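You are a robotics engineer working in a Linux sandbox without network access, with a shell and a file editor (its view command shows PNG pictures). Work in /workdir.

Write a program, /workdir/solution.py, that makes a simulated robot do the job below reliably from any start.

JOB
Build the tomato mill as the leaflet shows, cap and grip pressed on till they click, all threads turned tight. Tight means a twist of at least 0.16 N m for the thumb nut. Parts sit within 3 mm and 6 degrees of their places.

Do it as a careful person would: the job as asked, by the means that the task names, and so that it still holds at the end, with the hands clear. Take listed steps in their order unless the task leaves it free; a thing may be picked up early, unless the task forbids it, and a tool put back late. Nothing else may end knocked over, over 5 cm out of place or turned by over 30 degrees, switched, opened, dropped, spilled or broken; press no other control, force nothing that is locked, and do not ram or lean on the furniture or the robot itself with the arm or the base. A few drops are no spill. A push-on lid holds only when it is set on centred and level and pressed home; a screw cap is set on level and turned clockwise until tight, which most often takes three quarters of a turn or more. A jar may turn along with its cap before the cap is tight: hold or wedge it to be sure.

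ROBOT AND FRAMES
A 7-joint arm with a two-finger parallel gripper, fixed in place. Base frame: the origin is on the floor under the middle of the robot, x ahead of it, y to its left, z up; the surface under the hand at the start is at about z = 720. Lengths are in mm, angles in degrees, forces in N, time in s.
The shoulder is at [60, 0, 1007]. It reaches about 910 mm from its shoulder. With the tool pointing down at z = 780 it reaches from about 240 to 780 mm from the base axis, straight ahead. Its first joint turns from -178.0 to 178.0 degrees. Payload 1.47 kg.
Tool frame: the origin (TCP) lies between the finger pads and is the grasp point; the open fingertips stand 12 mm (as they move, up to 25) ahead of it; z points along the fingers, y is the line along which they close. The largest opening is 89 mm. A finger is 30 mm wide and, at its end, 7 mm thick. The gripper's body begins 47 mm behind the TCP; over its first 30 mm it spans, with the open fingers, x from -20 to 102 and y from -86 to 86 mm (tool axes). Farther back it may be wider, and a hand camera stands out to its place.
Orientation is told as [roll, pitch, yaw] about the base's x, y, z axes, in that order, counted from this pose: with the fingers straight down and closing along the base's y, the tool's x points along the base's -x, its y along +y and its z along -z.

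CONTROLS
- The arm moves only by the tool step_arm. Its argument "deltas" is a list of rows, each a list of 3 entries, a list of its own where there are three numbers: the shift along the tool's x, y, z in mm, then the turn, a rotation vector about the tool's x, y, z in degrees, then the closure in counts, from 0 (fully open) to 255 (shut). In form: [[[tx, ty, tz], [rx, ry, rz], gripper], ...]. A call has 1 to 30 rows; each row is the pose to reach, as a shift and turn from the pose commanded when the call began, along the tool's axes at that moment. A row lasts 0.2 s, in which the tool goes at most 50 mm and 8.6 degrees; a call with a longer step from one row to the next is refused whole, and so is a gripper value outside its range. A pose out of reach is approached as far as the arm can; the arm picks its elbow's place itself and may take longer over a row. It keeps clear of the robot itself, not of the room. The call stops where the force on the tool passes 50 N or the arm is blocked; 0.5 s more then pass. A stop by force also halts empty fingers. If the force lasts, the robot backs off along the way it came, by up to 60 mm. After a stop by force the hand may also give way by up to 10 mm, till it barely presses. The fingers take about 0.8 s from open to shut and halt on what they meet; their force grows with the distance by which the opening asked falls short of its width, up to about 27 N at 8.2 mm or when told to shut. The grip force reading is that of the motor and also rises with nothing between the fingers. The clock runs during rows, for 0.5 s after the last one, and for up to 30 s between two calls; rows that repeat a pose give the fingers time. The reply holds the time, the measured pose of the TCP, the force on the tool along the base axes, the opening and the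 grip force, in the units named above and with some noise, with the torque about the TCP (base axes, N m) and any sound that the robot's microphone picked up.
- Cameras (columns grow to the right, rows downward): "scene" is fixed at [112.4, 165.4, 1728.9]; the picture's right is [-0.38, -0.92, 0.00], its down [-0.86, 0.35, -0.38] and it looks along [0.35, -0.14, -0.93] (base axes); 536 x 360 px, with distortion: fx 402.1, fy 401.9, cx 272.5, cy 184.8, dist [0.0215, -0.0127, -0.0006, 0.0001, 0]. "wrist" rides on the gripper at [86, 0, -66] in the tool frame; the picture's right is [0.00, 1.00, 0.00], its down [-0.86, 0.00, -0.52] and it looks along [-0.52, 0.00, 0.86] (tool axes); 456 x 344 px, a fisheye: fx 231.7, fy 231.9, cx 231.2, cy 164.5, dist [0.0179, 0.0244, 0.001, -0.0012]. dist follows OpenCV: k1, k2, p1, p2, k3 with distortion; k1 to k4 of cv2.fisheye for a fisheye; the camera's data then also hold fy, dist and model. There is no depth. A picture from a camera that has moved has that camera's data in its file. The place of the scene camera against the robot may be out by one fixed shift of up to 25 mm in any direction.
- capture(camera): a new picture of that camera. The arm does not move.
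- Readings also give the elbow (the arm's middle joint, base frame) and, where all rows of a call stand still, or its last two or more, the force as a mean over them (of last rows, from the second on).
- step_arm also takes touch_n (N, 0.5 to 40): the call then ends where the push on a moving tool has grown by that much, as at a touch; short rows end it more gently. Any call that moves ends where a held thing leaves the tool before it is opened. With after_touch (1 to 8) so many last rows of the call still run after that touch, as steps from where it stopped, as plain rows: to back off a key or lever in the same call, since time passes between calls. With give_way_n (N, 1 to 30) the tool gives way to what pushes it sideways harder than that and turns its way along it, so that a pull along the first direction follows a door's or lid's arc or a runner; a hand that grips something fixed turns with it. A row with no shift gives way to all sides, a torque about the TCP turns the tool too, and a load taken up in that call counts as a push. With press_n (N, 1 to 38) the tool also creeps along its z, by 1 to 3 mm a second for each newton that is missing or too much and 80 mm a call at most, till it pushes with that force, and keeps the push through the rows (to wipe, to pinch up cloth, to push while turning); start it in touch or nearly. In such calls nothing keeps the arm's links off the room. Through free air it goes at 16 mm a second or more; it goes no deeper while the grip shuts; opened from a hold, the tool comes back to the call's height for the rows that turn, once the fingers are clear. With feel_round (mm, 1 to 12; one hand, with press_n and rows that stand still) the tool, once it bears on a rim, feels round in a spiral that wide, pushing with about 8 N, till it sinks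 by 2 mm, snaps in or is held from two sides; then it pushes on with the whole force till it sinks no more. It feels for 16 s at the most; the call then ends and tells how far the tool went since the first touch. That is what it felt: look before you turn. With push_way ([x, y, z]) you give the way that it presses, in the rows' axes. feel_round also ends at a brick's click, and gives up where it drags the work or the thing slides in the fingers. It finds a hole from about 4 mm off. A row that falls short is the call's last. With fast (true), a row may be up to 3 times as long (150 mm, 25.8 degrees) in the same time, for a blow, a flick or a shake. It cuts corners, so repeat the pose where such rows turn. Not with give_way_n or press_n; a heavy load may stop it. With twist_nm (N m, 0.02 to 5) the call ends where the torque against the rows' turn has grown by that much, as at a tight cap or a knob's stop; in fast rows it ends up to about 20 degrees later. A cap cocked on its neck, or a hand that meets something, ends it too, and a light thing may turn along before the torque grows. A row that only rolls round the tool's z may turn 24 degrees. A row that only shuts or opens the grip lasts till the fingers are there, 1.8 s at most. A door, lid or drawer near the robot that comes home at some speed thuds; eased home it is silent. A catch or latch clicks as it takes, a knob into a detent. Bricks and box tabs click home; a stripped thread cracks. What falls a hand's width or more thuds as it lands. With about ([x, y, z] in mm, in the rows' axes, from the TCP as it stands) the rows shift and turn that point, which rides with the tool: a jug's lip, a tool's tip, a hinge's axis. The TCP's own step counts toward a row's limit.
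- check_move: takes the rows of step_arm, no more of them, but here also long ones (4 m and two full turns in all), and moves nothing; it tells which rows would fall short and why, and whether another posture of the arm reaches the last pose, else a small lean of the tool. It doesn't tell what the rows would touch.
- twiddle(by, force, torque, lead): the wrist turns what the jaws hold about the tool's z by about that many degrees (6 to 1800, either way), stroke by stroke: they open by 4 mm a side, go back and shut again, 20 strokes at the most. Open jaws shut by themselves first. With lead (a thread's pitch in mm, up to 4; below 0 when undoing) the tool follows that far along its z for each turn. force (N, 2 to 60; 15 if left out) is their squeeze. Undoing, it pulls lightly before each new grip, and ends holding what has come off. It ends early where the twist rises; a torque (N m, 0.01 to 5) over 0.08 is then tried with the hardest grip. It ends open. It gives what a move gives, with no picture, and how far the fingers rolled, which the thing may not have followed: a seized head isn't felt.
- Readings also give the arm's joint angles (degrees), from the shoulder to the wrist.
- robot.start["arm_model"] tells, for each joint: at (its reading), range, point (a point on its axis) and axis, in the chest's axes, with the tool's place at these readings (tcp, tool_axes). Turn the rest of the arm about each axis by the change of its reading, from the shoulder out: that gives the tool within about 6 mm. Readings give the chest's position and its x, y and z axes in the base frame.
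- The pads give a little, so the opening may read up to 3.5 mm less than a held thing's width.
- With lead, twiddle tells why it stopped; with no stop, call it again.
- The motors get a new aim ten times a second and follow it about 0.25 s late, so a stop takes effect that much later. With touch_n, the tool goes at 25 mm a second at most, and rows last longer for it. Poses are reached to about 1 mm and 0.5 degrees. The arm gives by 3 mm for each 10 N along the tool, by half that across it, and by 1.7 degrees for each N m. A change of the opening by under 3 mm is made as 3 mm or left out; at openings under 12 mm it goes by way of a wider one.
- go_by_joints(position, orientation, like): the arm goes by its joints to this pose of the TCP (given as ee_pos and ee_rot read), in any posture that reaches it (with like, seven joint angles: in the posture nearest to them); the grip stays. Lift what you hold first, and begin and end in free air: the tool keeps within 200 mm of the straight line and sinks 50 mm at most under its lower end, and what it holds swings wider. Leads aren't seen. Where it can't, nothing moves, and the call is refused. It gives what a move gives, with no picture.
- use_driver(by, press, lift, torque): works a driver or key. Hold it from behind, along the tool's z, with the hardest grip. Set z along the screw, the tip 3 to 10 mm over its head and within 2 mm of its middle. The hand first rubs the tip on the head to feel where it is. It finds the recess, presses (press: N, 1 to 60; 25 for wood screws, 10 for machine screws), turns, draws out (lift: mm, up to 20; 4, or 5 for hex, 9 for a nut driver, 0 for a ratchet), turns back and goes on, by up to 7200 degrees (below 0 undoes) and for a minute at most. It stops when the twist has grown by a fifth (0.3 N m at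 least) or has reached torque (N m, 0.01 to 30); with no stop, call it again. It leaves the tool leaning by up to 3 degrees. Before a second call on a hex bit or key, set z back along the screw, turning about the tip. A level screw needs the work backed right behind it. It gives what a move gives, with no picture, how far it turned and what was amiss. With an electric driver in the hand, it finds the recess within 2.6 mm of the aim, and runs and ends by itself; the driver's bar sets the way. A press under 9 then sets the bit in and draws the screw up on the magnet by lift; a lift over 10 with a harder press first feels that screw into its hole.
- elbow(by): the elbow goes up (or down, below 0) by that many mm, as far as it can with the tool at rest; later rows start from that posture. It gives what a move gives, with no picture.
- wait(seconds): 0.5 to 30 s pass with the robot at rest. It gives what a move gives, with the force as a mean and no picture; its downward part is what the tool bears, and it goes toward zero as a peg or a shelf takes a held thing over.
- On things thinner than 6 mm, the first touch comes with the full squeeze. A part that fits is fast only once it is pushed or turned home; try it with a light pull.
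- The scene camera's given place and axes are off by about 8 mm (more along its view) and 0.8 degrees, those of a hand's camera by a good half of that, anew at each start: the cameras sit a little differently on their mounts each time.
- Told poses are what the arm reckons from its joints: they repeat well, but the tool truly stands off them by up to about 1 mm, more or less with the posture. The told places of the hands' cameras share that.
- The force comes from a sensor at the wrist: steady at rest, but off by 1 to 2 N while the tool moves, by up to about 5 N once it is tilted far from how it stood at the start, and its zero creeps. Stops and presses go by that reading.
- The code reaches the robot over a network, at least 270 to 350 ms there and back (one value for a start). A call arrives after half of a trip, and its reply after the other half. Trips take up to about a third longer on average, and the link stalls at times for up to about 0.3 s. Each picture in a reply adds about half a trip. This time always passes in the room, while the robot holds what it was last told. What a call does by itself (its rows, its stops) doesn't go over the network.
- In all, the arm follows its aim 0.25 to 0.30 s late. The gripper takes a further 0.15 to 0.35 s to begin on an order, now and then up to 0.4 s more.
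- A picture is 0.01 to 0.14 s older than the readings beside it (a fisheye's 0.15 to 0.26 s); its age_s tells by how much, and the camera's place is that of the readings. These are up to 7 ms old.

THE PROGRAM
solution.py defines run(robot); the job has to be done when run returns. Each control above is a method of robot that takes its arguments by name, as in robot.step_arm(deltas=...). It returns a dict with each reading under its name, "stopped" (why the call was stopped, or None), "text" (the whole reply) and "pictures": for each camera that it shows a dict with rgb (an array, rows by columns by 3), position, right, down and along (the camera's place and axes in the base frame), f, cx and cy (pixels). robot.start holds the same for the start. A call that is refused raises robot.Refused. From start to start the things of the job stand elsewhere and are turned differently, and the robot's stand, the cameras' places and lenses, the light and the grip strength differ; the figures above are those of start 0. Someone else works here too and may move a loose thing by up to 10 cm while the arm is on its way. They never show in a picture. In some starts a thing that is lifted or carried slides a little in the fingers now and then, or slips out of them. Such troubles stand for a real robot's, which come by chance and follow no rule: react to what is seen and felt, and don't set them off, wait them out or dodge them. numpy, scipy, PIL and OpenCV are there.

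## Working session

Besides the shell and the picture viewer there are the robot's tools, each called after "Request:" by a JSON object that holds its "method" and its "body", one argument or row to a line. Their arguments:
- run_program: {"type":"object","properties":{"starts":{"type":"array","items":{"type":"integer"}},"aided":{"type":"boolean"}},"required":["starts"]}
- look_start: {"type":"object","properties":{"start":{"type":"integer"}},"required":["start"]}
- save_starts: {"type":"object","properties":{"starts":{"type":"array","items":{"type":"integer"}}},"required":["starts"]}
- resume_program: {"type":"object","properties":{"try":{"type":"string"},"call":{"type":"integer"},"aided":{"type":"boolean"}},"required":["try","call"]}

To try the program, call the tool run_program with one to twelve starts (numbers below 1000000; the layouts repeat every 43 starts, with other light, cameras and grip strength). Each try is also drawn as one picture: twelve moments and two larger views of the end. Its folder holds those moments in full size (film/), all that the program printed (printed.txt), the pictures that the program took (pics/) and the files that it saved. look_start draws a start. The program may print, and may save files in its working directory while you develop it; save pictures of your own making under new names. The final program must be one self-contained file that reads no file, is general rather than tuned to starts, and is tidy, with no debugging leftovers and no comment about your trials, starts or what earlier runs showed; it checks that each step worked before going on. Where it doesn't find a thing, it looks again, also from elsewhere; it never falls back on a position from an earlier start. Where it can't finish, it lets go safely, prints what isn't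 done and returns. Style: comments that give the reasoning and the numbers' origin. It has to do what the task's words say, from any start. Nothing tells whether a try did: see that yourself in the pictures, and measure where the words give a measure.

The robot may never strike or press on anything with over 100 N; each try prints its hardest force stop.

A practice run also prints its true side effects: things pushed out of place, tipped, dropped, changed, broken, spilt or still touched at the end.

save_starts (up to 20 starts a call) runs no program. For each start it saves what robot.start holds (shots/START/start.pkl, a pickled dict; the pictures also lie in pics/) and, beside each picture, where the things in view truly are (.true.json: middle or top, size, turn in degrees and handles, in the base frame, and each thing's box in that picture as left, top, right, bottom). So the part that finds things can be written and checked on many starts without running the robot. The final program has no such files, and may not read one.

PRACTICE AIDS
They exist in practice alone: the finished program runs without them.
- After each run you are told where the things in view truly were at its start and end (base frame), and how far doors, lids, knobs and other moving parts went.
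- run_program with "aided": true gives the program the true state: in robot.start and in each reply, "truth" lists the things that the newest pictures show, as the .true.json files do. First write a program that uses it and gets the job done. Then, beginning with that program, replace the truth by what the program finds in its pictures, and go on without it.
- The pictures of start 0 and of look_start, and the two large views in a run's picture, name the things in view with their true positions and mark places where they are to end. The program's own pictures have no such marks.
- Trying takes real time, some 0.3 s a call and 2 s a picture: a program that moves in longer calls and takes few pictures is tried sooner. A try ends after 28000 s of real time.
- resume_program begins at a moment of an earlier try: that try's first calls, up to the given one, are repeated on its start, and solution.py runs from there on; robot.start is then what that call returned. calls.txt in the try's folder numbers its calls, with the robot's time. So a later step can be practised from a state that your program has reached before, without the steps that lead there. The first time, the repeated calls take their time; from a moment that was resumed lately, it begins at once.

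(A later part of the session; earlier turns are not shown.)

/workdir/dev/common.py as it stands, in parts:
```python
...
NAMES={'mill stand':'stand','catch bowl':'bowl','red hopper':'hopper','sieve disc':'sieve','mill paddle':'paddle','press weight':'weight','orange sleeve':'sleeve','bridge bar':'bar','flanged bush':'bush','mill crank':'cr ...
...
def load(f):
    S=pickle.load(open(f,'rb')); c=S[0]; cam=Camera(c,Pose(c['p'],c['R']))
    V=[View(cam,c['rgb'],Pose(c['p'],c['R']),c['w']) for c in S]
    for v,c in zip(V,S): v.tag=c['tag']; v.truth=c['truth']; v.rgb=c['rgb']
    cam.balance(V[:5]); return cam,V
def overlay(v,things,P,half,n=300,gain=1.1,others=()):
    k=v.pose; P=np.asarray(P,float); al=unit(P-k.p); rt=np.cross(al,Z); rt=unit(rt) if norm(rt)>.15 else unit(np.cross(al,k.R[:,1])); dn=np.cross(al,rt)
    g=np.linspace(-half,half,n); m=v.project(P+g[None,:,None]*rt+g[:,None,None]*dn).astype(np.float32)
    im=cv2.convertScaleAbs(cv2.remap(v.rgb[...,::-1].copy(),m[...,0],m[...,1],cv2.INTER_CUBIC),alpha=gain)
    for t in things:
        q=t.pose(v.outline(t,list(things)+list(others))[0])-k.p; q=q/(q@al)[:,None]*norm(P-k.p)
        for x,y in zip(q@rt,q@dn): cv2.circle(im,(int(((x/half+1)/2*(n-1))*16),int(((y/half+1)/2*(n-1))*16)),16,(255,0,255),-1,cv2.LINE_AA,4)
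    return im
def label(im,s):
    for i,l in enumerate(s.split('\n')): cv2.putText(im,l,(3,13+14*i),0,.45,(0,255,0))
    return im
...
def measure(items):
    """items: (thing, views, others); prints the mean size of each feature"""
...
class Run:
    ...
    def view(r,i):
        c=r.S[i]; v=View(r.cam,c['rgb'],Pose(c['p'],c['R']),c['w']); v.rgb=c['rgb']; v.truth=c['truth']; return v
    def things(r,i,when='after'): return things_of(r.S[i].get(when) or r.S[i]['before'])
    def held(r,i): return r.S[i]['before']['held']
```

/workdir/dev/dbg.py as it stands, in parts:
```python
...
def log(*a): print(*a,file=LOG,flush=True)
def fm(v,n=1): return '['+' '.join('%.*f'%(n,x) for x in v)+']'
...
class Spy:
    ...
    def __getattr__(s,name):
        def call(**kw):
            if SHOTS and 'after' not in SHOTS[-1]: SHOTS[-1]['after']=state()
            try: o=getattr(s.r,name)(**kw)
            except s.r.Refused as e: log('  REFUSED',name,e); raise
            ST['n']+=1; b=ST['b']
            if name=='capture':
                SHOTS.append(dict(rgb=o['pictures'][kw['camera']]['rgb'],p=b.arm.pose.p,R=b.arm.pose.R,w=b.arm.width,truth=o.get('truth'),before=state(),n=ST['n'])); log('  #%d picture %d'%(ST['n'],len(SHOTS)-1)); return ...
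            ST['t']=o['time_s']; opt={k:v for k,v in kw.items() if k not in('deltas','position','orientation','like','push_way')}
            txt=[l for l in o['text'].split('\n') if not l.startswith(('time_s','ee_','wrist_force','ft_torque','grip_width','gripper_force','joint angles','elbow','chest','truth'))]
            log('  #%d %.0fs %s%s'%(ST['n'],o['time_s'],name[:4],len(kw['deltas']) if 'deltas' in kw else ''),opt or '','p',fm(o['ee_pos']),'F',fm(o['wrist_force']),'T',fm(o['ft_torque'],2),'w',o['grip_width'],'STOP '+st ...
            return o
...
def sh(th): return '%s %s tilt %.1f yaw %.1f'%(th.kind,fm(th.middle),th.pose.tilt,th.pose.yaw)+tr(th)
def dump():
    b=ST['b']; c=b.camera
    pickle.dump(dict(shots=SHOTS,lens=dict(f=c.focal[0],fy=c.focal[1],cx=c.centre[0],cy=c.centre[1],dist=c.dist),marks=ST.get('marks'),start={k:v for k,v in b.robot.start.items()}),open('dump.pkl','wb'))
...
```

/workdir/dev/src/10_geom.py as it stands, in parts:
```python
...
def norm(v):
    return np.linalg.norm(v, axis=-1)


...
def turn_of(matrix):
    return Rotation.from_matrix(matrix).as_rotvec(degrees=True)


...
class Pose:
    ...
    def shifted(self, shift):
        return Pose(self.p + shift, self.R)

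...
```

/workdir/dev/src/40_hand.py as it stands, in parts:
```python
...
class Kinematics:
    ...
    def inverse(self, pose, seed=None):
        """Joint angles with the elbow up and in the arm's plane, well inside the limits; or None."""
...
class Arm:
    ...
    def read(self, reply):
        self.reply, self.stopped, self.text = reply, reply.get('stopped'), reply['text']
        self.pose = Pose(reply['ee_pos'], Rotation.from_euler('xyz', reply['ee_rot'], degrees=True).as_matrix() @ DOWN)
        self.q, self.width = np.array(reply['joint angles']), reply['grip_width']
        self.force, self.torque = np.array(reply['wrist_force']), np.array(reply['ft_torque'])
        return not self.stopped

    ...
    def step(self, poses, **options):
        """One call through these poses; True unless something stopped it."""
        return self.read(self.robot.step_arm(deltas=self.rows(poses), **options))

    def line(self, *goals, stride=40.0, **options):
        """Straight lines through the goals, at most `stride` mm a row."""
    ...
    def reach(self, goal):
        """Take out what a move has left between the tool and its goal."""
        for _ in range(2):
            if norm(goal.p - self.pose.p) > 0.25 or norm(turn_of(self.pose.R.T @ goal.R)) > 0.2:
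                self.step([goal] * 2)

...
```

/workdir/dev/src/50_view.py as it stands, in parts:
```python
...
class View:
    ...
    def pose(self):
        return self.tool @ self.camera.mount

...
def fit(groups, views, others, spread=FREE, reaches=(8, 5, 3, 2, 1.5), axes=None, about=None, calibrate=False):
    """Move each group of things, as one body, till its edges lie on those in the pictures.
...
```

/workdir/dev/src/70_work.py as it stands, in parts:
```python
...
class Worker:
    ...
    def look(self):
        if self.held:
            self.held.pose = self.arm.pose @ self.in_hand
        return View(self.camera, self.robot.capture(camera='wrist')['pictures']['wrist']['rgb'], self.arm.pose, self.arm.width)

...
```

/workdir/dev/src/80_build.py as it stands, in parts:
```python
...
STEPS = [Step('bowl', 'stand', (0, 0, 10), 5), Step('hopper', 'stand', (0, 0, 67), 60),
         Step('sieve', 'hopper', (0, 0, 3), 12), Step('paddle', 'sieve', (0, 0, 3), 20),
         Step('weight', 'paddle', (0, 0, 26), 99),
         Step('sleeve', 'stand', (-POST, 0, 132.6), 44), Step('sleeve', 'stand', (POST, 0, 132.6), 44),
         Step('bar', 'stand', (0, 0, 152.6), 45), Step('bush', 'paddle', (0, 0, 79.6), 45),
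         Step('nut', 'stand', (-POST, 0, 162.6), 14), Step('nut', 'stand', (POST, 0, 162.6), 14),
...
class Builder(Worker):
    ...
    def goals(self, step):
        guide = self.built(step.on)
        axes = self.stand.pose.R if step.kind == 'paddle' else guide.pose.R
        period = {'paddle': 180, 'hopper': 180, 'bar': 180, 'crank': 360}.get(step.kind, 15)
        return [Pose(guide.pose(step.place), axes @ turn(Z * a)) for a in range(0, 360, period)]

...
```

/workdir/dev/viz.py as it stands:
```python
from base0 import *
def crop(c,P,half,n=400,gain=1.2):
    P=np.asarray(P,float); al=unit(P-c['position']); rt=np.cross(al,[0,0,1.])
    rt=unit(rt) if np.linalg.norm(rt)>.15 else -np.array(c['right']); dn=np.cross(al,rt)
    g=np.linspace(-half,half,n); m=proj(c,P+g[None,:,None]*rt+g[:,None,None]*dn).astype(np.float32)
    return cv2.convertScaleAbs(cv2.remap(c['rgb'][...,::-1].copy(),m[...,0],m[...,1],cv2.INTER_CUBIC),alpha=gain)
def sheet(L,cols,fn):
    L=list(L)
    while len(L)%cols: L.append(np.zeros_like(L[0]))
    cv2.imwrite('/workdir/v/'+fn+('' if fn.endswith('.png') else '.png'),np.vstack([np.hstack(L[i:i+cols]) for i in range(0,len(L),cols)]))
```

View /workdir/v/a.png

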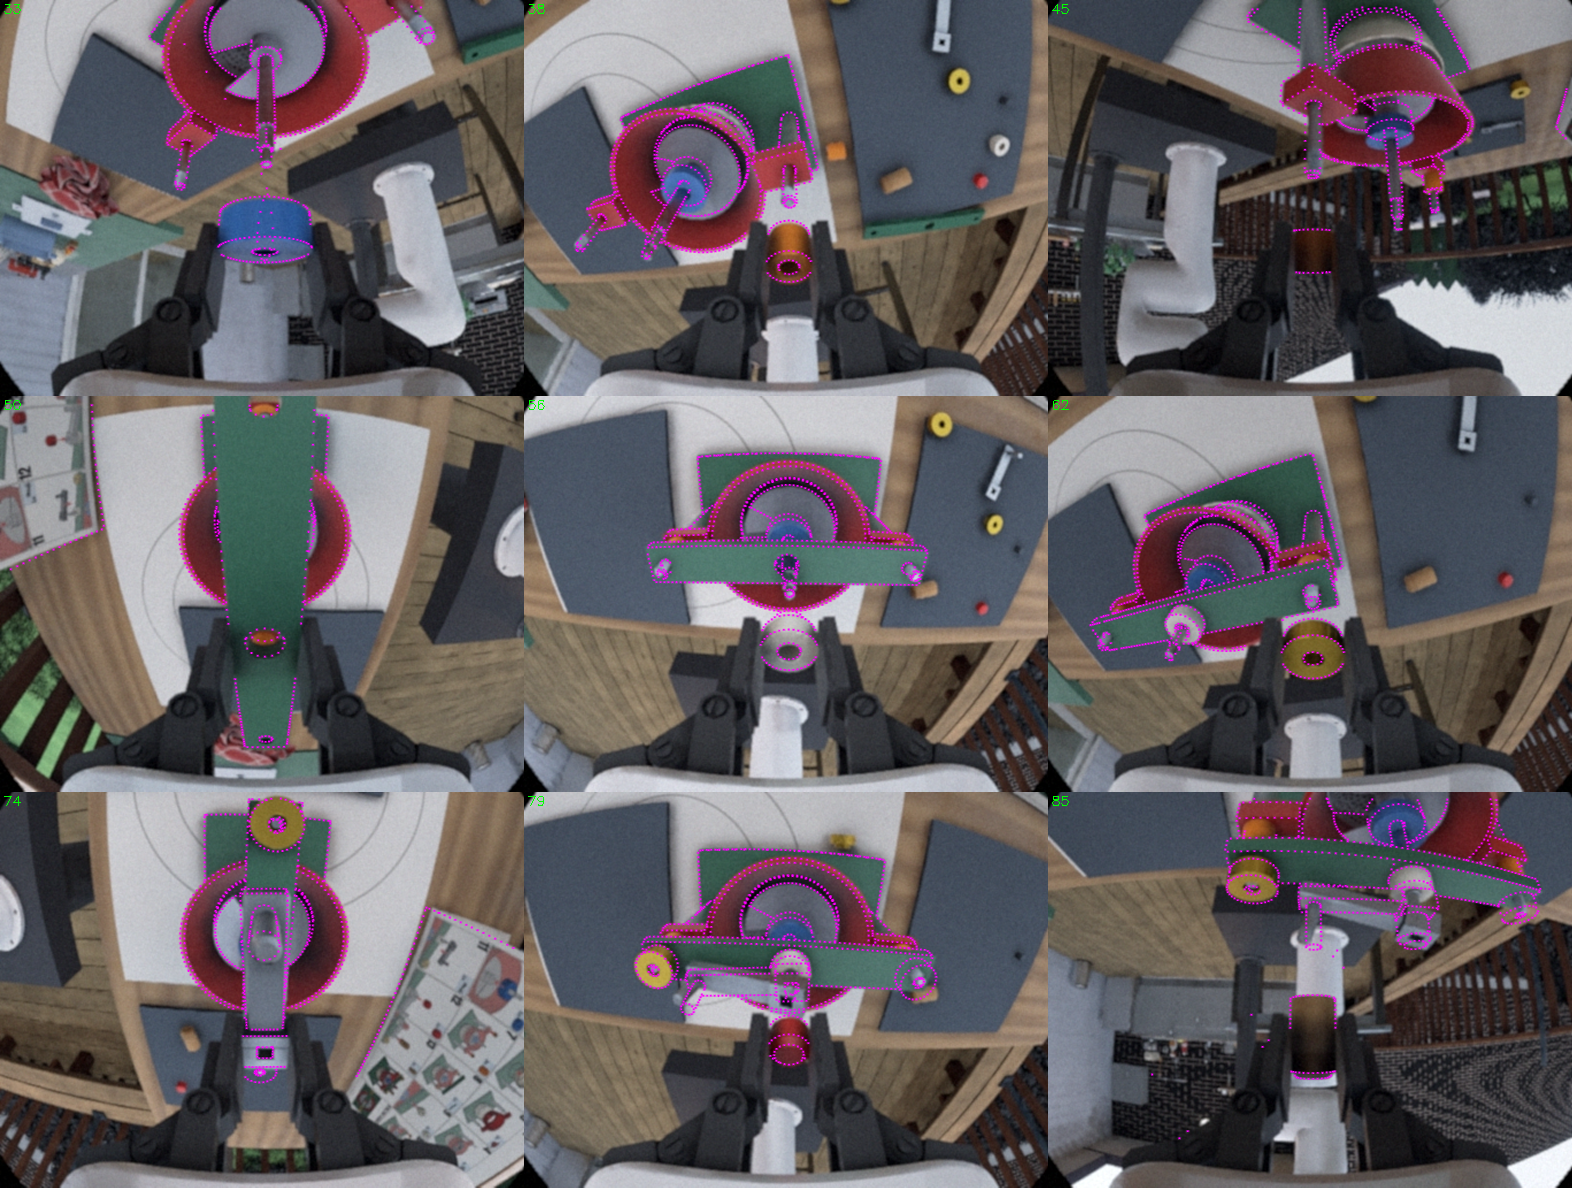

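```bash
cd /workdir/dev; python - <<'EOF'
import re
s=open('dbg.py').read()
s=s.replace("""txt=[l for l in o['text'].split('\\n') if not l.startswith(('time_s',""","""txt=[l for l in o['text'].split('\\n') if not l.startswith(('joints allow','stopped','mean force','time_s',""")
s=s.replace("""'STOP '+str(o['stopped']) if o['stopped'] else ''""","""'STOP '+str(o['stopped']).replace('the force on the tool changed by as much as was asked; the commanded pose now lies on the row\\'s line, as far along as the tool got','touch') if o['stopped'] else ''""")
open('dbg.py','w').write(s)
EOF
cd /workdir/runs; for r in 011_start0 011_start2; do awk '/^aim/{p=1} /^lower/{print; p=0} p' $r/log.txt | grep -v 'step[12]  p' | sed -E 's/joints allow[^|]*//; s/the force on the tool changed.*/touch/; s/stopped in //; s/mean force[^|]*\|//' | cut -c1-190; done | head -130; python - <<'EOF'
import pickle
d=pickle.load(open('/workdir/runs/011_start0/dump.pkl','rb')); print([k for k in d['start']])
EOF
```

```text
aim tool seat [513.6 -36.0 782.5] (1.4s)
  #40 101s step8 {'touch_n': 4} p [514.5 -36.2 786.4] F [2.3 -1.2 -0.8] T [-0.08 -0.17 -0.02] w 5.6 STOP row 7: touch
  #41 118s step2 {'press_n': 8, 'feel_round': 3} p [515.1 -37.1 785.0] F [5.1 -1.7 6.3] T [-0.09 0.16 -0.19] w 5.6   | the tool went since the first touch: [0.2, -0.7, -1.0]
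lower left [1.5 -1.1 2.5] (0.0s)
aim tool seat [544.5 3.5 845.7] (2.6s)
  #68 174s step30 {'touch_n': 4} p [544.4 3.6 862.4] F [0.5 -0.3 -2.2] T [0.03 -0.14 0.02] w 4.8  
  #69 177s step12 {'touch_n': 4} p [544.5 3.7 846.3] F [0.3 -0.4 -2.0] T [0.05 -0.06 -0.02] w 4.8 STOP row 12: touch
lower left [0.0 0.2 0.6] (0.0s)
aim tool seat [475.2 1.3 820.5] (1.7s)
  #94 223s step13 {'touch_n': 4} p [475.8 1.2 822.1] F [0.4 -0.5 -0.3] T [0.09 0.10 0.00] w 12.0 STOP row 13: touch
lower left [0.6 -0.1 1.6] (0.0s)
aim tool seat [476.8 1.8 887.9] (2.9s)
  #123 278s step18 {'touch_n': 4} p [477.0 1.8 889.8] F [-0.1 0.0 -0.2] T [0.02 -0.01 -0.01] w 9.9 STOP row 18: touch
lower left [0.2 0.0 1.9] (0.0s)
aim tool seat [478.4 -0.2 850.5] (1.1s)
  #148 338s step30 {'touch_n': 4} p [477.8 -0.6 907.5] F [0.4 -0.4 -2.0] T [0.09 0.10 -0.01] w 40.0  
  #149 345s step30 {'touch_n': 4} p [478.4 0.1 860.0] F [-0.5 -0.5 -2.3] T [0.12 0.05 -0.05] w 40.0  
  #150 347s step7 {'touch_n': 4} p [478.4 0.3 858.7] F [-0.5 -0.7 -1.4] T [0.11 0.08 -0.04] w 40.0 STOP row 3: touch
  #151 364s step2 {'press_n': 8, 'feel_round': 3} p [476.9 2.7 856.8] F [-0.7 -3.4 5.5] T [0.11 0.04 -0.08] w 40.0   | the tool went since the first touch: [-1.4, 2.3, -1.8]
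  #152 366s step6 {'touch_n': 4} p [477.1 2.7 856.8] F [-0.7 -3.1 0.5] T [0.08 0.03 -0.06] w 40.0 STOP row 2: touch
  #153 383s step2 {'press_n': 8, 'feel_round': 3} p [474.3 -0.9 855.6] F [0.9 -4.0 7.4] T [-0.03 0.03 -0.05] w 39.7   | the tool went since the first touch: [-3.0, -4.2, -1.1]
  #154 384s step5 {'touch_n': 4} p [474.2 0.2 855.6] F [0.9 -2.4 0.7] T [0.05 0.00 -0.05] w 39.7 STOP row 3: touch
  #155 402s step2 {'press_n': 8, 'feel_round': 3} p [475.1 -1.9 854.8] F [3.3 -1.4 5.5] T [0.07 -0.10 -0.06] w 39.7   | the tool went since the first touch: [0.9, -2.5, -0.7]
  #156 403s step4 {'touch_n': 4} p [474.7 -1.6 854.9] F [1.8 -1.0 0.5] T [0.04 -0.03 -0.03] w 39.7 STOP row 3: touch
lower left [-3.7 -1.4 4.4] (0.1s)
aim tool seat [480.5 -91.3 882.0] (2.7s)
  #185 456s step30 {'touch_n': 4} p [480.2 -91.4 925.0] F [-0.7 -0.8 -0.3] T [0.15 -0.01 -0.01] w 20.0 STOP row 6: touch
  #186 461s step2 {'press_n': 8, 'feel_round': 3} p [479.3 -91.1 882.6] F [-0.4 -0.7 -0.1] T [0.12 -0.04 -0.01] w 20.0 STOP row 2: it sank and bears again, or is held from two sides; the com
lower left [-1.2 0.2 0.6] (0.0s)
aim tool seat [488.5 109.5 876.7] (2.4s)
  #216 525s step30 {'touch_n': 4} p [488.9 110.5 919.3] F [-0.4 -0.3 -0.4] T [0.00 0.01 -0.01] w 18.4 STOP row 8: touch
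  #217 546s step2 {'press_n': 8, 'feel_round': 3} p [490.3 110.8 876.7] F [-3.1 0.9 8.0] T [-0.04 0.10 -0.08] w 18.4   | the tool went since the first touch: [1.3, 0.3, -1.1]
lower left [1.8 1.3 -0.0] (0.1s)
aim tool seat [474.8 5.2 897.2] (3.1s)
  #246 601s step30 {'touch_n': 4} p [475.6 5.5 901.9] F [1.8 -0.5 -2.6] T [0.10 -0.12 -0.24] w 30.1 STOP row 30: touch
  #247 610s step2 {'press_n': 8, 'feel_round': 3} p [475.4 6.4 898.7] F [-0.6 -1.6 -0.2] T [0.27 -0.12 -0.07] w 30.1 STOP row 2: it sank and bears again, or is held from two sides; the comma
lower left [0.6 1.2 1.5] (0.0s)
aim tool seat [474.1 0.1 910.5] (1.8s)
  #272 662s step30 {'touch_n': 4} p [474.3 0.4 913.3] F [-0.7 -0.5 -0.5] T [0.01 -0.06 0.00] w 25.9  
  #273 664s step3 {'touch_n': 4} p [474.4 0.1 911.0] F [-0.6 -1.1 0.5] T [0.12 0.00 0.00] w 25.9 STOP row 3: touch
lower left [0.3 0.0 0.5] (0.0s)
aim tool seat [479.7 -92.4 912.5] (2.1s)
  #299 714s step14 {'touch_n': 4} p [479.6 -92.8 924.7] F [-0.4 -0.8 -0.4] T [0.11 -0.01 0.01] w 28.0 STOP row 6: touch
lower left [-0.1 -0.4 12.2] (0.0s)
aim tool seat [472.4 92.6 913.3] (2.3s)
  #325 783s step14 {'touch_n': 4} p [472.4 92.4 922.9] F [-1.2 0.3 -0.6] T [-0.01 -0.02 0.00] w 28.0 STOP row 9: touch
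lower left [-0.0 -0.2 9.6] (0.0s)
aim tool seat [472.8 1.0 921.5] (1.3s)
  #351 1003s step20 {'touch_n': 4} p [473.4 0.8 936.9] F [-0.4 0.1 0.4] T [0.00 -0.04 0.01] w 20.0 STOP row 12: touch
  #352 1020s step2 {'press_n': 8, 'feel_round': 3} p [473.2 3.3 937.1] F [3.0 -2.9 6.9] T [-0.07 -0.17 0.02] w 20.0   | the tool went since the first touch: [-0.9, 2.2, 0.1]
  #353 1021s step11 {'touch_n': 4} p [473.5 2.9 937.3] F [-1.1 -0.4 1.5] T [-0.05 -0.12 0.01] w 20.0 STOP row 2: touch
  #354 1039s step2 {'press_n': 8, 'feel_round': 3} p [473.2 3.2 937.0] F [1.2 -3.5 7.1] T [-0.11 -0.06 0.00] w 20.0   | the tool went since the first touch: [-1.5, 0.5, 0.0]
  #355 1041s step11 {'touch_n': 4} p [473.1 3.0 937.2] F [-0.6 -0.4 1.2] T [-0.06 -0.05 0.01] w 20.0 STOP row 3: touch
  #356 1058s step2 {'press_n': 8, 'feel_round': 3} p [476.3 4.3 937.2] F [-4.8 -4.8 9.2] T [-0.23 0.00 0.00] w 20.0   | the tool went since the first touch: [1.9, 1.4, 0.2]
  #357 1060s step12 {'touch_n': 4} p [475.9 4.5 937.6] F [-1.5 -2.4 1.2] T [-0.09 -0.05 0.00] w 20.0 STOP row 3: touch
lower left [3.1 3.5 16.1] (0.1s)
aim tool seat [472.6 1.6 937.9] (1.8s)
  #383 1106s step11 {'touch_n': 4} p [473.1 1.4 952.2] F [-1.3 -0.6 1.0] T [0.00 -0.12 0.00] w 18.4 STOP row 4: touch
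lower left [0.5 -0.2 14.3] (0.0s)
aim tool seat [488.8 60.3 940.4] (2.3s)
  #411 1163s step20 {'touch_n': 4} p [489.0 61.4 956.1] F [-0.4 0.6 1.1] T [0.01 0.03 0.00] w 21.6 STOP row 12: touch
lower left [0.2 1.1 15.7] (0.0s)
aim tool seat [479.3 36.9 784.2] (1.8s)
  #42 102s step8 {'touch_n': 4} p [479.8 36.4 787.2] F [1.1 0.2 -0.7] T [-0.16 -0.05 -0.04] w 5.6 STOP row 7: touch
  #43 120s step2 {'press_n': 8, 'feel_round': 3} p [479.7 31.8 785.6] F [1.2 7.4 6.0] T [0.31 0.09 -0.15] w 5.6   | the tool went since the first touch: [-0.5, -4.5, -0.9]
lower left [0.4 -5.1 1.4] (0.0s)
aim tool seat [526.5 59.1 846.3] (1.7s)
  #68 166s step30 {'touch_n': 4} p [526.2 58.5 900.6] F [0.4 -0.2 -1.6] T [-0.13 -0.09 0.10] w 4.8 STOP row 10: touch
  #69 171s step2 {'press_n': 8, 'feel_round': 3} p [527.7 58.2 887.3] F [1.8 0.9 0.4] T [-0.17 -0.12 0.14] w 4.8 STOP row 2: it sank and bears again, or is held from two sides; the commanded
  #70 172s step27 {'touch_n': 4} p [527.8 58.0 887.4] F [1.0 0.3 -0.8] T [-0.14 -0.13 0.09] w 4.8 STOP row 3: touch
  #71 179s step2 {'press_n': 8, 'feel_round': 3} p [525.3 59.2 878.0] F [1.3 0.4 -0.8] T [-0.21 -0.25 0.16] w 5.2 STOP row 2: it sank and bears again, or is held from two sides; the commande
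  #72 180s step22 {'touch_n': 4} p [525.4 59.2 878.0] F [0.2 0.4 -1.3] T [-0.18 -0.27 0.15] w 5.2 STOP row 3: touch
  #73 198s step2 {'press_n': 8, 'feel_round': 3} p [524.3 58.6 874.8] F [2.2 -1.3 6.4] T [-0.12 -0.22 0.46] w 5.2   | the tool went since the first touch: [-0.9, -0.8, -2.7]
  #74 199s step20 {'touch_n': 4} p [524.4 58.5 875.0] F [-0.7 0.4 0.6] T [-0.18 -0.32 0.24] w 5.2 STOP row 3: touch
lower left [-2.1 -0.6 28.7] (0.1s)
aim tool seat [463.1 86.3 819.7] (2.7s)
  #100 246s step12 {'touch_n': 4} p [463.7 86.7 821.3] F [-0.1 -0.1 0.7] T [0.03 0.03 0.01] w 12.0 STOP row 12: touch
lower left [0.6 0.4 1.6] (0.0s)
aim tool seat [465.0 87.1 889.2] (2.4s)
  #127 304s step17 {'touch_n': 4} p [465.2 87.1 890.5] F [0.1 0.4 0.6] T [-0.08 0.06 0.01] w 10.0 STOP row 17: touch
lower left [0.2 0.0 1.3] (0.0s)
aim tool seat [466.5 87.5 850.7] (0.9s)
  #151 364s step30 {'touch_n': 4} p [466.3 87.8 907.1] F [0.3 0.2 -1.1] T [-0.06 0.03 0.03] w 39.6  
  #152 371s step30 {'touch_n': 4} p [466.7 87.6 859.8] F [-0.4 0.0 -1.1] T [-0.05 -0.02 0.04] w 39.6  
  #153 372s step7 {'touch_n': 4} p [466.6 87.8 859.7] F [-0.3 0.2 0.2] T [-0.06 -0.02 0.06] w 39.6 STOP row 3: touch
  #154 390s step2 {'press_n': 8, 'feel_round': 3} p [465.6 86.1 857.7] F [2.8 -1.0 6.9] T [-0.12 -0.11 0.03] w 38.8   | the tool went since the first touch: [-1.1, -1.6, -1.7]
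  #155 391s step6 {'touch_n': 4} p [464.4 86.6 857.9] F [1.9 -0.1 1.1] T [-0.08 -0.01 0.04] w 38.8 STOP row 3: touch
  #156 409s step2 {'press_n': 8, 'feel_round': 3} p [463.0 89.8 857.3] F [0.1 -3.1 7.2] T [-0.16 -0.02 0.07] w 38.8   | the tool went since the first touch: [-1.1, 2.4, -0.4]
  #157 410s step6 {'touch_n': 4} p [463.1 90.0 857.3] F [0.2 -1.4 2.7] T [-0.09 0.02 0.04] w 38.8 STOP row 3: touch
  #158 428s step2 {'press_n': 8, 'feel_round': 3} p [465.7 86.5 857.1] F [2.1 2.7 6.7] T [0.08 -0.02 0.01] w 38.8   | the tool went since the first touch: [2.0, -4.6, 0.0]
  #159 429s step6 {'touch_n': 4} p [465.6 86.6 857.1] F [0.5 -0.1 1.7] T [-0.04 0.00 0.02] w 38.8 STOP row 3: touch
lower left [-0.9 -0.9 6.4] (0.1s)
aim tool seat [426.2 4.5 880.3] (1.1s)
  #182 472s step30 {'touch_n': 4} p [426.3 4.1 921.6] F [-0.2 0.2 0.6] T [-0.04 0.08 0.00] w 18.4 STOP row 8: touch
  #183 479s step2 {'press_n': 8, 'feel_round': 3} p [424.1 2.8 879.6] F [0.7 0.2 0.5] T [-0.04 0.11 0.00] w 18.4 STOP row 2: it sank and bears again, or is held from two sides; the commanded
lower left [-2.1 -1.7 -0.7] (0.0s)
['stopped', 'text', 'time_s', 'ee_pos', 'ee_rot', 'wrist_force', 'ft_torque', 'grip_width', 'gripper_force', 'joint angles', 'elbow', 'chest position', 'chest axes', 'truth', 'pictures', 'arm_model']
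```

```bash
cd /workdir/dev; cat > q2.py <<'EOF'
from common import *
items={}
for name in ('011_start0','011_start2'):
    r=Run(name)
    for i in range(3,len(r.S)):
        h=r.held(i)
        if h is not None and r.held(i-1) is None:
            T=r.things(i-1,'after'); th=T[h]; V=[r.view(j) for j in (i-3,i-2,i-1)]
            if th.pose.tilt>3: continue
            fit([[th]],V,T,(3,3,3,.01,.01,3),(3,2,1.5)); z=th.pose.p[2]
            th.pose=th.pose.shifted(Z*(730.5-z)); fit([[th]],V,T,(3,3,.01,.01,.01,3),(3,2,1.5))
            print(name,th.kind,'z %.1f'%z,'vs truth',[np.round(th.middle-t['centre'],1) for t in V[-1].truth if NAMES.get(t['name'])==th.kind and norm(th.middle-t['centre'])<9])
            items.setdefault(th.kind,[]).append((th,V,T))
for k,it in items.items(): measure(it)
EOF
OMP_NUM_THREADS=1 python q2.py
```

```text
011_start0 bowl z 730.4 vs truth [array([ 0.9, -0.2,  1. ])]
011_start0 hopper z 729.5 vs truth [array([0.1, 0.5, 1.3])]
011_start0 sieve z 731.4 vs truth [array([-0.2,  0.8,  0.8])]
011_start0 paddle z 730.8 vs truth [array([-0.1,  0.2,  0.8])]
011_start0 weight z 730.3 vs truth [array([1. , 0. , 0.5])]
011_start0 sleeve z 730.7 vs truth [array([ 0.5, -0.3,  0.5])]
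011_start0 bush z 730.5 vs truth [array([1. , 0.3, 0.5])]
011_start0 nut z 730.6 vs truth [array([0.1, 0. , 1. ])]
011_start0 nut z 730.4 vs truth [array([ 0.5, -0.2,  1. ])]
011_start0 crank z 731.0 vs truth [array([-0.2, -0.1,  0.2])]
011_start0 cap z 730.8 vs truth [array([0.6, 0.1, 0.5])]
011_start2 bowl z 729.9 vs truth [array([1.3, 0.2, 1. ])]
011_start2 hopper z 728.4 vs truth [array([0.4, 0.2, 1.3])]
011_start2 sieve z 730.3 vs truth [array([0.3, 0.4, 0.7])]
011_start2 weight z 729.5 vs truth [array([ 0.3, -0.6,  0.5])]
011_start2 sleeve z 729.6 vs truth [array([-0.1, -0.5,  0.5])]
bowl (52,25)>51.9,24.4[65/96] (57,51)>57.1,50.8[402/619] (54.5,51)>55.2,52.6[232/569] (49.5,25)>50.0,25.0[21/438] (35,3)>36.2,5.2[146/366] side52,25-51>54.5[18/27]
hopper (43,0)>42.9,0.4[168/260] (53,0)>52.8,-0.4[35/45] (53,3)>53.1,0.5[20/30] (69.5,56)>69.8,54.6[344/514] (66,56)>65.9,55.1[296/553] (49.5,3)>49.6,2.2[153/380] (43,3)>42.8,1.5[130/212] side53,3-56>61.7[24/36] box[68.0, 106.1, -12.6, 13.5, 49.4, 64.6] box[-107.4, -68.8, -13.2, 13.0, 47.7, 63.7] (4.6,65.8)>4.1,64.8@-92[29/42] (4.6,49.8)>5.2,49.3@92[8/10] (4.6,65.8)>4.4,65.1@92[44/66]
sieve (48.5,0)>48.5,4.1[163/223] (48.5,3)>48.5,3.1[337/466] (6,3)>5.8,2.4[34/44] (6,22.5)>6.4,21.9[30/76] side6,3-22.5>5.9[21/37]
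paddle (11,34)>11.0,33.6[18/54] (5,34)>4.5,33.8[15/21] (5,101)>5.2,100.9[11/26] side11,0-34>11.0[5/11] side5,34-101>4.9[50/77] box[-2.2, 3.1, -2.9, 3.6, 100.3, 113.8] (2.6,115)>2.6,115.9[7/12] (2.6,124.6)>2.2,125.0[17/30]
weight (5.4,0)>5.1,-0.9[7/9] (20,0)>19.8,-0.3[68/125] (20,16)>20.2,15.5[197/262] (5.4,16)>5.1,14.9[41/65] side20,0-16>20.0[19/31]
sleeve (10,0)>10.2,0.5[66/76] (10,20)>10.2,19.8[111/144] (4.5,20)>4.2,18.9[61/72] side10,0-20>10.2[40/49]
bush (8,0)>8.8,0.6[11/13] (13,10)>13.2,9.3[33/39] (13,20)>13.3,20.2[70/90] (5.3,20)>4.9,19.9[30/36]
nut (14,4)>13.2,2.8[42/96] (14,15)>14.2,14.8[161/190] (4.2,15)>3.9,14.5[59/72] side14,4-15>14.0[11/16]
crank box[-10.0, 10.5, -10.3, 10.4, 0.7, 12.9] box[11.3, 68.3, -8.1, 7.9, 2.4, 8.8] (4,8.2)>4.1,10.5@60[6/20] (4,33.4)>3.5,33.4@60[16/36] side4,8.2-33.4>5.0@60[7/23] box[-3.1, 3.6, -3.0, 3.5, 0.3, 12.9]
cap (9.4,0)>9.5,0.6[34/38] (9.4,12.8)>9.7,12.7[66/72] (6.5,16)>6.9,17.0[11/39] side9.4,0-12.8>9.6[8/9]
```

```bash
cd /workdir/dev; cat > q1.py <<'EOF'
from common import *
ims=[]
for name,L in (('011_start0',(38,56,62,68,74,79,33,22)),('011_start2',None)):
    r=Run(name)
    if L is None: L=[i for i in range(1,len(r.S)) if r.held(i) is not None and r.held(i-1) is None][-4:]
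    for i in L:
        v=r.view(i); T=r.things(i,'before'); h=T[r.held(i)]
        ims.append(label(overlay(v,[h],h.middle if h.kind!='crank' else h.pose.p,24 if h.shape.radius<32 or h.kind=='crank' else 55,380,1.5,others=T),str(i)))
        measure([(h,[v],T)])
sheet(ims,4,'a')
EOF
OMP_NUM_THREADS=1 python q1.py
```

```text
sleeve (10,0)>9.5,1.2[12/15] (10,20)>10.2,20.8[14/26] (4.5,20)>4.1,20.4[10/14]
bush (8,0)>7.8,-0.7[4/9] (13,10)>12.4,9.3[8/16] (13,20)>13.2,21.2[21/34] (5.3,20)>5.0,20.9[14/16]
nut (14,4)>13.5,4.6[17/19] (14,15)>14.3,15.4[25/38] (4.2,15)>4.5,15.6[10/12]
nut (14,4)>13.5,5.1[15/19] (14,15)>14.2,15.9[27/38] (4.2,15)>4.3,15.7[9/12]
crank box[-10.7, 10.0, -10.0, 10.0, 0.2, 13.0] box[9.9, 68.1, -7.6, 7.6, -0.1, 8.7] (4,33.4)>4.1,33.2@60[3/16] side4,8.2-33.4>3.7@60[4/18] box[-3.7, 3.2, -3.6, 3.0, -0.2, 13.1]
cap (9.4,0)>9.0,1.2[9/11] (9.4,12.8)>9.5,13.7[8/16] (6.5,16)>6.5,17.2[11/18]
weight (20,0)>19.7,0.7[25/30] (20,16)>20.2,16.7[28/54] (5.4,16)>4.8,16.3[9/15]
sieve (48.5,0)>48.7,1.4[28/45] (48.5,3)>48.3,4.8[64/96] (6,22.5)>6.1,22.2[7/10]
sieve (48.5,0)>48.6,1.1[33/48] (48.5,3)>48.3,4.0[76/95] (6,22.5)>5.3,23.7[7/10]
paddle (11,34)>11.1,33.4[14/20] side11,0-34>10.7[7/8] side5,34-101>4.9[12/16] box[-3.3, 3.0, -3.0, 3.1, 99.9, 115.7] (2.6,124.6)>2.1,124.7[9/10]
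weight (20,0)>19.9,0.0[25/26] (20,16)>19.7,16.0[35/49] (5.4,16)>5.9,16.0[11/13]
sleeve (10,0)>9.7,0.1[8/9] (10,20)>9.8,20.1[14/18] (4.5,20)>4.4,19.4[8/12]
```

View /workdir/v/a.png

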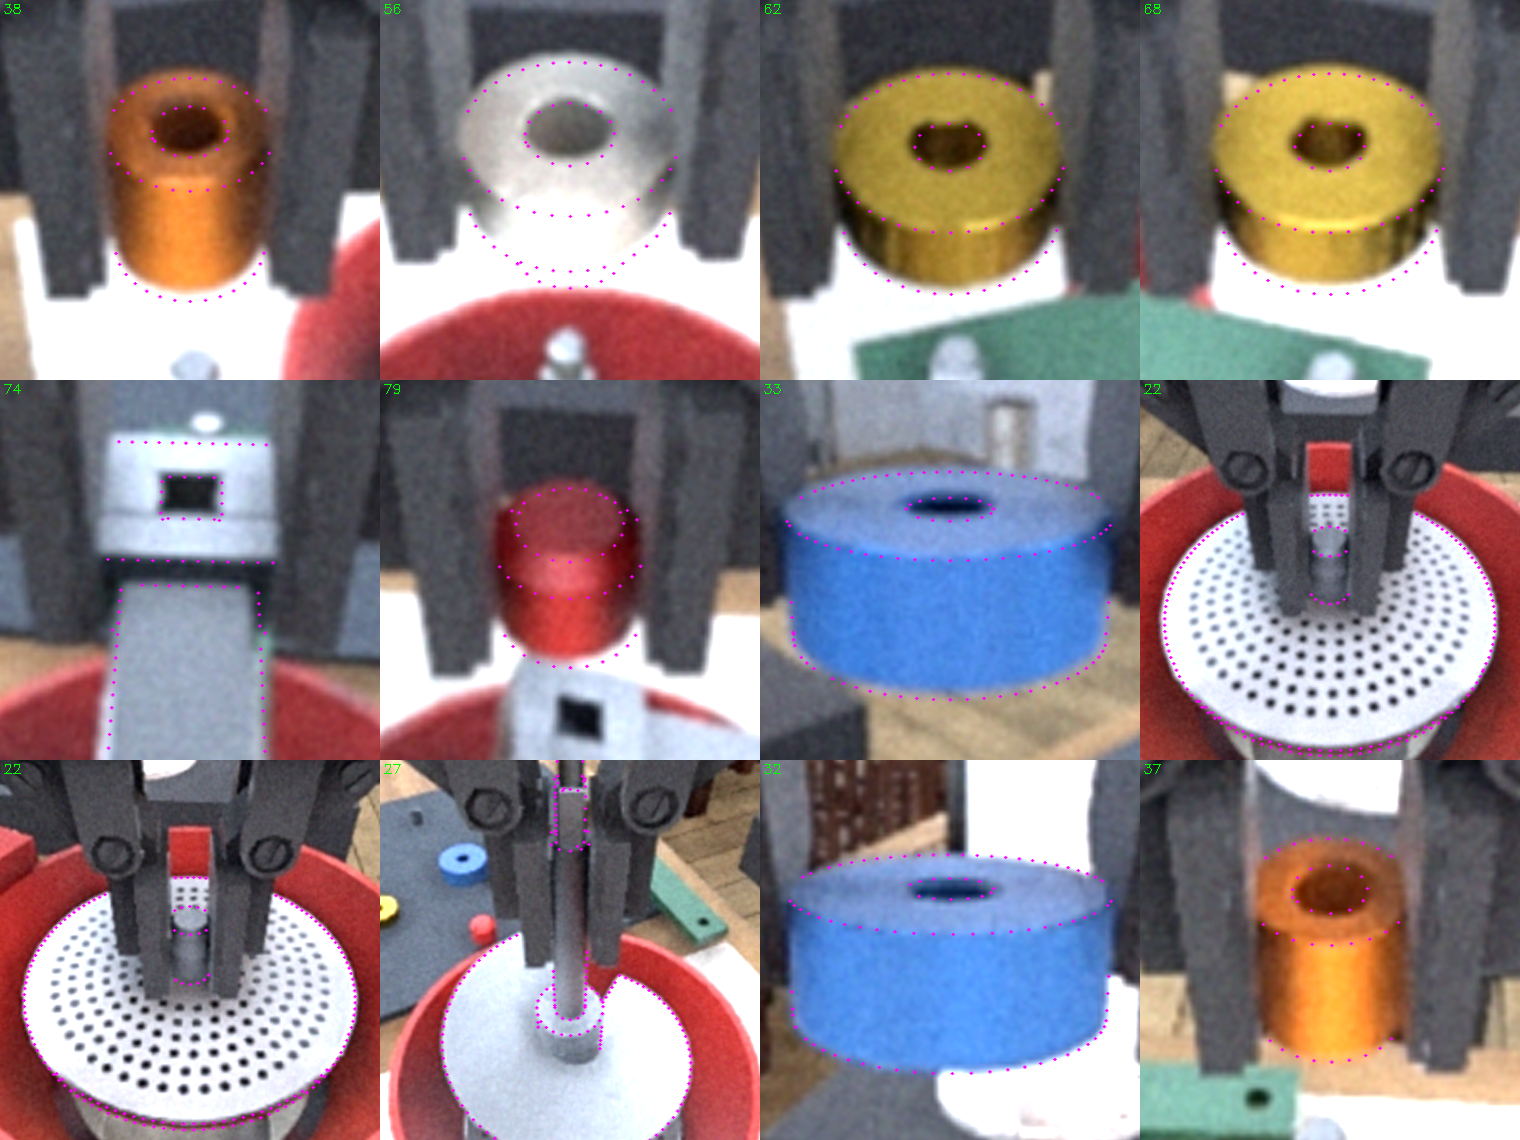

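```bash
cd /workdir/runs/011_start2; grep -v '^  #' log.txt | grep -v '^add' | cut -c1-200 | head -60
```

```text
survey === call 19 (50.9s)
locate bowl [607.8 320.5 755.3] tilt 0.0 yaw 1.4 err [0.8 0.5 0.3] true tilt 0 yaw -135 sc [0.46 0.41] (1.7s)
plan lean 0 cost 0.7 tool [0.0 56.3 54.1] open 25 (0.6s)
see_in_hand d [2.74 1.34 -0.88] rot [0.3 -0.1 0.2] sc 0.47 bowl [467.5 87.5 789.5] tilt 0.2 yaw -159.1 err [2.5 1.5 1.5] true tilt 0 yaw -132 (0.1s)
see_mill stand d [0.22 1.46 0.59] sc 0.59; guide d [0.22 1.46 0.59] sc 0.59 stand [464.1 89.3 808.3] tilt 0.2 yaw 65.5 err [0.1 1.3 0.3] true tilt 0 yaw -114 (0.2s)
see_in_hand d [-0.13 0.42 -0.20] rot [-0.3 -0.1 0.0] sc 0.46 bowl [463.4 87.9 787.6] tilt 0.8 yaw -159.6 err [1.4 -0.1 0.6] true tilt 1 yaw -133 (0.1s)
see_mill stand d [-1.21 -0.28 0.02] sc 0.55; guide d [-1.21 -0.28 0.02] sc 0.55 stand [462.9 89.0 808.3] tilt 0.2 yaw 65.3 err [-1.1 1.0 0.3] true tilt 0 yaw -114 (0.2s)
aim tool seat [479.3 36.9 784.2] (1.8s)
lower left [0.4 -5.1 1.4] (0.0s)
do === call 47 in stand [-0.6 -0.4 9.8] sc 0.36 bowl [463.5 86.4 755.5] tilt 0.2 yaw -159.7 err [0.5 1.4 -1.5] true tilt 0 yaw -137 (4.5s)
locate hopper [426.9 387.6 761.0] tilt 0.0 yaw 89.8 err [-0.1 -0.4 -1.0] true tilt 0 yaw -90 sc [0.77 0.73] (2.4s)
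plan lean 0 cost 0.7 tool [0.0 68.6 58.7] open 25 (0.1s)
see_in_hand d [0.06 0.77 1.54] rot [-0.8 -0.3 -0.0] sc 0.68 hopper [465.5 88.2 905.4] tilt 1.1 yaw -114.4 err [0.5 0.2 -0.6] true tilt 1 yaw -115 (0.1s)
see_mill stand d [0.75 0.48 -0.12] sc 0.64; guide d [0.75 0.48 -0.12] sc 0.64 stand [464.2 87.8 808.3] tilt 0.1 yaw 65.4 err [1.2 0.8 0.3] true tilt 0 yaw -114 (0.3s)
aim tool seat [526.5 59.1 846.3] (1.7s)
lower left [-2.1 -0.6 28.7] (0.1s)
do === call 78 in stand [-0.4 0.0 67.1] sc 0.63 hopper [462.7 86.6 820.2] tilt 0.2 yaw -114.4 err [-0.3 -0.4 0.2] true tilt 0 yaw -114 (4.9s)
locate sieve [602.4 467.3 741.5] tilt 0.0 yaw 5.5 err [0.4 0.3 0.5] true tilt 0 yaw -90 sc [0.70 0.83] (1.0s)
plan lean 0 cost 0.8 tool [0.0 0.0 30.4] open 27 (1.0s)
see_in_hand d [0.08 -0.06 -1.10] rot [-0.1 0.8 0.0] sc 0.66 sieve [462.5 86.2 842.9] tilt 0.9 yaw -174.7 err [0.5 0.2 0.9] true tilt 0 yaw -120 (0.1s)
see_mill stand d [0.43 -0.18 0.28] sc 0.67; guide d [0.46 -0.18 0.28] sc 0.76 hopper [463.1 86.4 820.5] tilt 0.2 yaw -114.3 err [0.1 -0.6 0.5] true tilt 0 yaw -114 (0.5s)
aim tool seat [463.1 86.3 819.7] (2.7s)
lower left [0.6 0.4 1.6] (0.0s)
do === call 104 in stand [0.6 -1.5 70.7] sc 0.44 sieve [464.8 86.7 802.1] tilt 0.2 yaw -174.4 err [0.8 -0.3 0.1] true tilt 0 yaw -121 (5.3s)
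locate paddle [483.1 -268.1 792.3] tilt 5.3 yaw 14.9 err [0.1 -0.1 -0.7] true tilt 5 yaw 15 sc [0.68 0.66] (6.5s)
plan lean 0 cost 0.4 tool [0.0 0.0 96.1] open 25 (0.3s)
see_in_hand d [0.32 0.00 -0.61] rot [-0.1 -0.3 -0.1] sc 0.67 paddle [465.3 86.7 905.2] tilt 0.4 yaw -114.5 err [0.3 0.7 1.2] true tilt 0 yaw -114 (0.1s)
see_mill stand d [0.13 0.61 -0.01] sc 0.70; guide d [0.13 0.58 -0.01] sc 0.02 sieve [464.9 87.3 802.1] tilt 0.2 yaw -174.5 err [0.9 0.3 0.1] true tilt 0 yaw -121 (0.4s)
aim tool seat [465.0 87.1 889.2] (2.4s)
lower left [0.2 0.0 1.3] (0.0s)
do === call 131 in stand [1.0 -1.2 74.2] sc 0.61 paddle [464.8 87.6 856.5] tilt 0.2 yaw -114.0 err [0.8 0.6 0.5] true tilt 0 yaw -115 (9.9s)
locate weight [438.9 -181.2 737.3] tilt 0.0 yaw -179.8 err [-0.1 -0.2 -0.7] true tilt 0 yaw 23 sc [0.84 0.81] (11.0s)
plan lean -30 cost 4.1 tool [-0.8 0.0 31.3] open 55 (4.4s)
see_in_hand d [-0.10 0.10 0.05] rot [-0.1 0.2 0.0] sc 0.76 weight [464.7 87.4 954.9] tilt 0.4 yaw -159.1 err [-0.3 -0.6 -1.1] true tilt 0 yaw 74 (0.1s)
see_mill stand d [0.35 -0.49 -0.85] sc 0.00; guide d [0.32 -0.58 -0.84] sc 0.51 paddle [465.1 87.0 855.7] tilt 0.2 yaw -115.1 err [1.1 -0.0 -0.3] true tilt 0 yaw -115 (0.5s)
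aim tool seat [466.5 87.5 850.7] (0.9s)
lower left [-0.9 -0.9 6.4] (0.1s)
do === call 163 in stand [0.2 -2.1 99.4] sc 0.19 weight [465.7 86.6 827.3] tilt 0.2 yaw -160.1 err [1.7 0.6 -8.7] true tilt 0 yaw 65 (17.3s)
locate sleeve [558.6 -272.3 739.8] tilt 0.0 yaw -24.1 err [-0.4 -0.3 -0.2] true tilt 0 yaw -48 sc [0.73 0.69] (3.3s)
plan lean 0 cost 0.8 tool [0.0 0.0 26.7] open 35 (1.5s)
see_in_hand d [-0.95 -0.15 0.80] rot [-0.0 -0.4 -0.0] sc 0.64 sleeve [424.5 4.3 933.7] tilt 0.4 yaw -174.6 err [-1.5 0.3 -0.3] true tilt 0 yaw -18 (0.1s)
see_mill stand d [0.74 0.74 0.26] sc 0.60; guide d [0.74 0.74 0.26] sc 0.60 stand [464.4 88.0 808.4] tilt 0.2 yaw 65.2 err [1.4 1.0 0.4] true tilt 0 yaw -114 (0.5s)
aim tool seat [426.2 4.5 880.3] (1.1s)
lower left [-2.1 -1.7 -0.7] (0.0s)
do === call 187 in stand [-93.2 -0.4 133.0] sc 0.66 sleeve [425.7 3.0 863.0] tilt 0.2 yaw -174.8 err [0.7 -0.0 0.0] true tilt 0 yaw -18 (6.5s)
locate sleeve [395.9 -114.3 743.3] tilt 56.6 yaw 134.6 err [-84.1 48.7 3.3] true tilt 0 yaw -104 sc [0.02 0.01] (7.9s)
plan lean -30 cost 4.5 tool [-20.4 0.0 23.3] open 28 (5.2s)
Traceback (most recent call last):
  File "solution.py", line 1279, in run
    else: _run(Spy(robot))
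          ~~~~^^^^^^^^^^^^
  File "solution.py", line 1220, in run
    builder.do(step)
    ~~~~~~~~~~^^^^^^
  File "solution.py", line 1255, in g
    t0=time.process_time(); r=f(self,*a,**k); s=after(self,r,*a,**k)
                              ~^^^^^^^^^^^^^
  File "solution.py", line 1198, in do
    self.take(thing, views, plan)
    ~~~~~~~~~^^^^^^^^^^^^^^^^^^^^
```

```bash
cd /workdir/dev; grep -n -B3 -A8 'aim tool seat \[526' ../runs/011_start2/log.txt | sed -E 's/joints allow[^|]*//' | cut -c1-170; cat > x.py <<'EOF'
arm=b.arm; step=STEPS[1]
goal=min(b.goals(step),key=lambda o:norm(turn_of(o.R.T@b.held.pose.R))); tool=goal@b.in_hand.inverse()
for off,opt in [((0,0,0),dict(touch_n=6,give_way_n=2)),((0,0,0),dict(touch_n=6)),((-1,-.6,0),dict(touch_n=6)),((1,1,0),dict(touch_n=6,give_way_n=2)),((-1.8,0,0),dict(touch_n=6,give_way_n=2)),((-1,-1.5,0),dict(touch_n=6,give_way_n=1)),((0,0,0),dict(touch_n=6,give_way_n=1))]:
    t=tool.shifted(off); log('TRY',off,opt,fm(t.p))
    arm.line(t.shifted(Z*66)); arm.reach(t.shifted(Z*66))
    for k in range(3):
        rows=[arm.pose.shifted(-Z*d) for d in np.linspace(0,min(arm.pose.p[2]-t.p[2]+2,35),21)[1:]]
        try: ok=arm.step(rows,**opt)
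        except b.robot.Refused: break
        log('   left',fm(arm.pose.p-t.p),fm(turn_of(arm.pose.R@t.R.T)))
        if not ok: break
    arm.line(arm.pose.shifted(Z*(t.p[2]+66-arm.pose.p[2])),stride=4,give_way_n=2)
    b.look(); log(sh(b.held))
EOF
python - <<'EOF'
import pickle
d=pickle.load(open('/workdir/runs/011_start2/dump.pkl','rb'))
print([(i,c['n']) for i,c in enumerate(d['shots']) if c['before']['held'] is not None])
EOF
```

```text
94-  #64 picture 17
95-see_in_hand d [0.06 0.77 1.54] rot [-0.8 -0.3 -0.0] sc 0.68 hopper [465.5 88.2 905.4] tilt 1.1 yaw -114.4 err [0.5 0.2 -0.6] true tilt 1 yaw -115 (0.1s)
96-see_mill stand d [0.75 0.48 -0.12] sc 0.64; guide d [0.75 0.48 -0.12] sc 0.64 stand [464.2 87.8 808.3] tilt 0.1 yaw 65.4 err [1.2 0.8 0.3] true tilt 0 yaw -114 (0.3s)
97:aim tool seat [526.5 59.1 846.3] (1.7s)
98-  #65 160s step1  p [525.3 58.8 911.3] F [0.6 0.4 -1.7] T [-0.13 -0.07 0.03] w 4.8  
99-  #66 162s step2  p [527.2 59.2 910.8] F [0.4 0.4 -2.0] T [-0.13 -0.09 0.03] w 4.8  
100-  #67 163s step2  p [525.6 58.7 911.7] F [0.4 0.5 -1.9] T [-0.17 -0.09 0.04] w 4.8  
101-  #68 166s step30 {'touch_n': 4} p [526.2 58.5 900.6] F [0.4 -0.2 -1.6] T [-0.13 -0.09 0.10] w 4.8 STOP stopped in row 10: the force on the tool changed by as much as
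102-  #69 171s step2 {'press_n': 8, 'feel_round': 3} p [527.7 58.2 887.3] F [1.8 0.9 0.4] T [-0.17 -0.12 0.14] w 4.8 STOP stopped in row 2: it sank and bears again, or is
103-  #70 172s step27 {'touch_n': 4} p [527.8 58.0 887.4] F [1.0 0.3 -0.8] T [-0.14 -0.13 0.09] w 4.8 STOP stopped in row 3: the force on the tool changed by as much as w
104-  #71 179s step2 {'press_n': 8, 'feel_round': 3} p [525.3 59.2 878.0] F [1.3 0.4 -0.8] T [-0.21 -0.25 0.16] w 5.2 STOP stopped in row 2: it sank and bears again, or i
105-  #72 180s step22 {'touch_n': 4} p [525.4 59.2 878.0] F [0.2 0.4 -1.3] T [-0.18 -0.27 0.15] w 5.2 STOP stopped in row 3: the force on the tool changed by as much as w
[(11, 36), (12, 38), (17, 64), (22, 96), (27, 123), (32, 147), (37, 178)]
```

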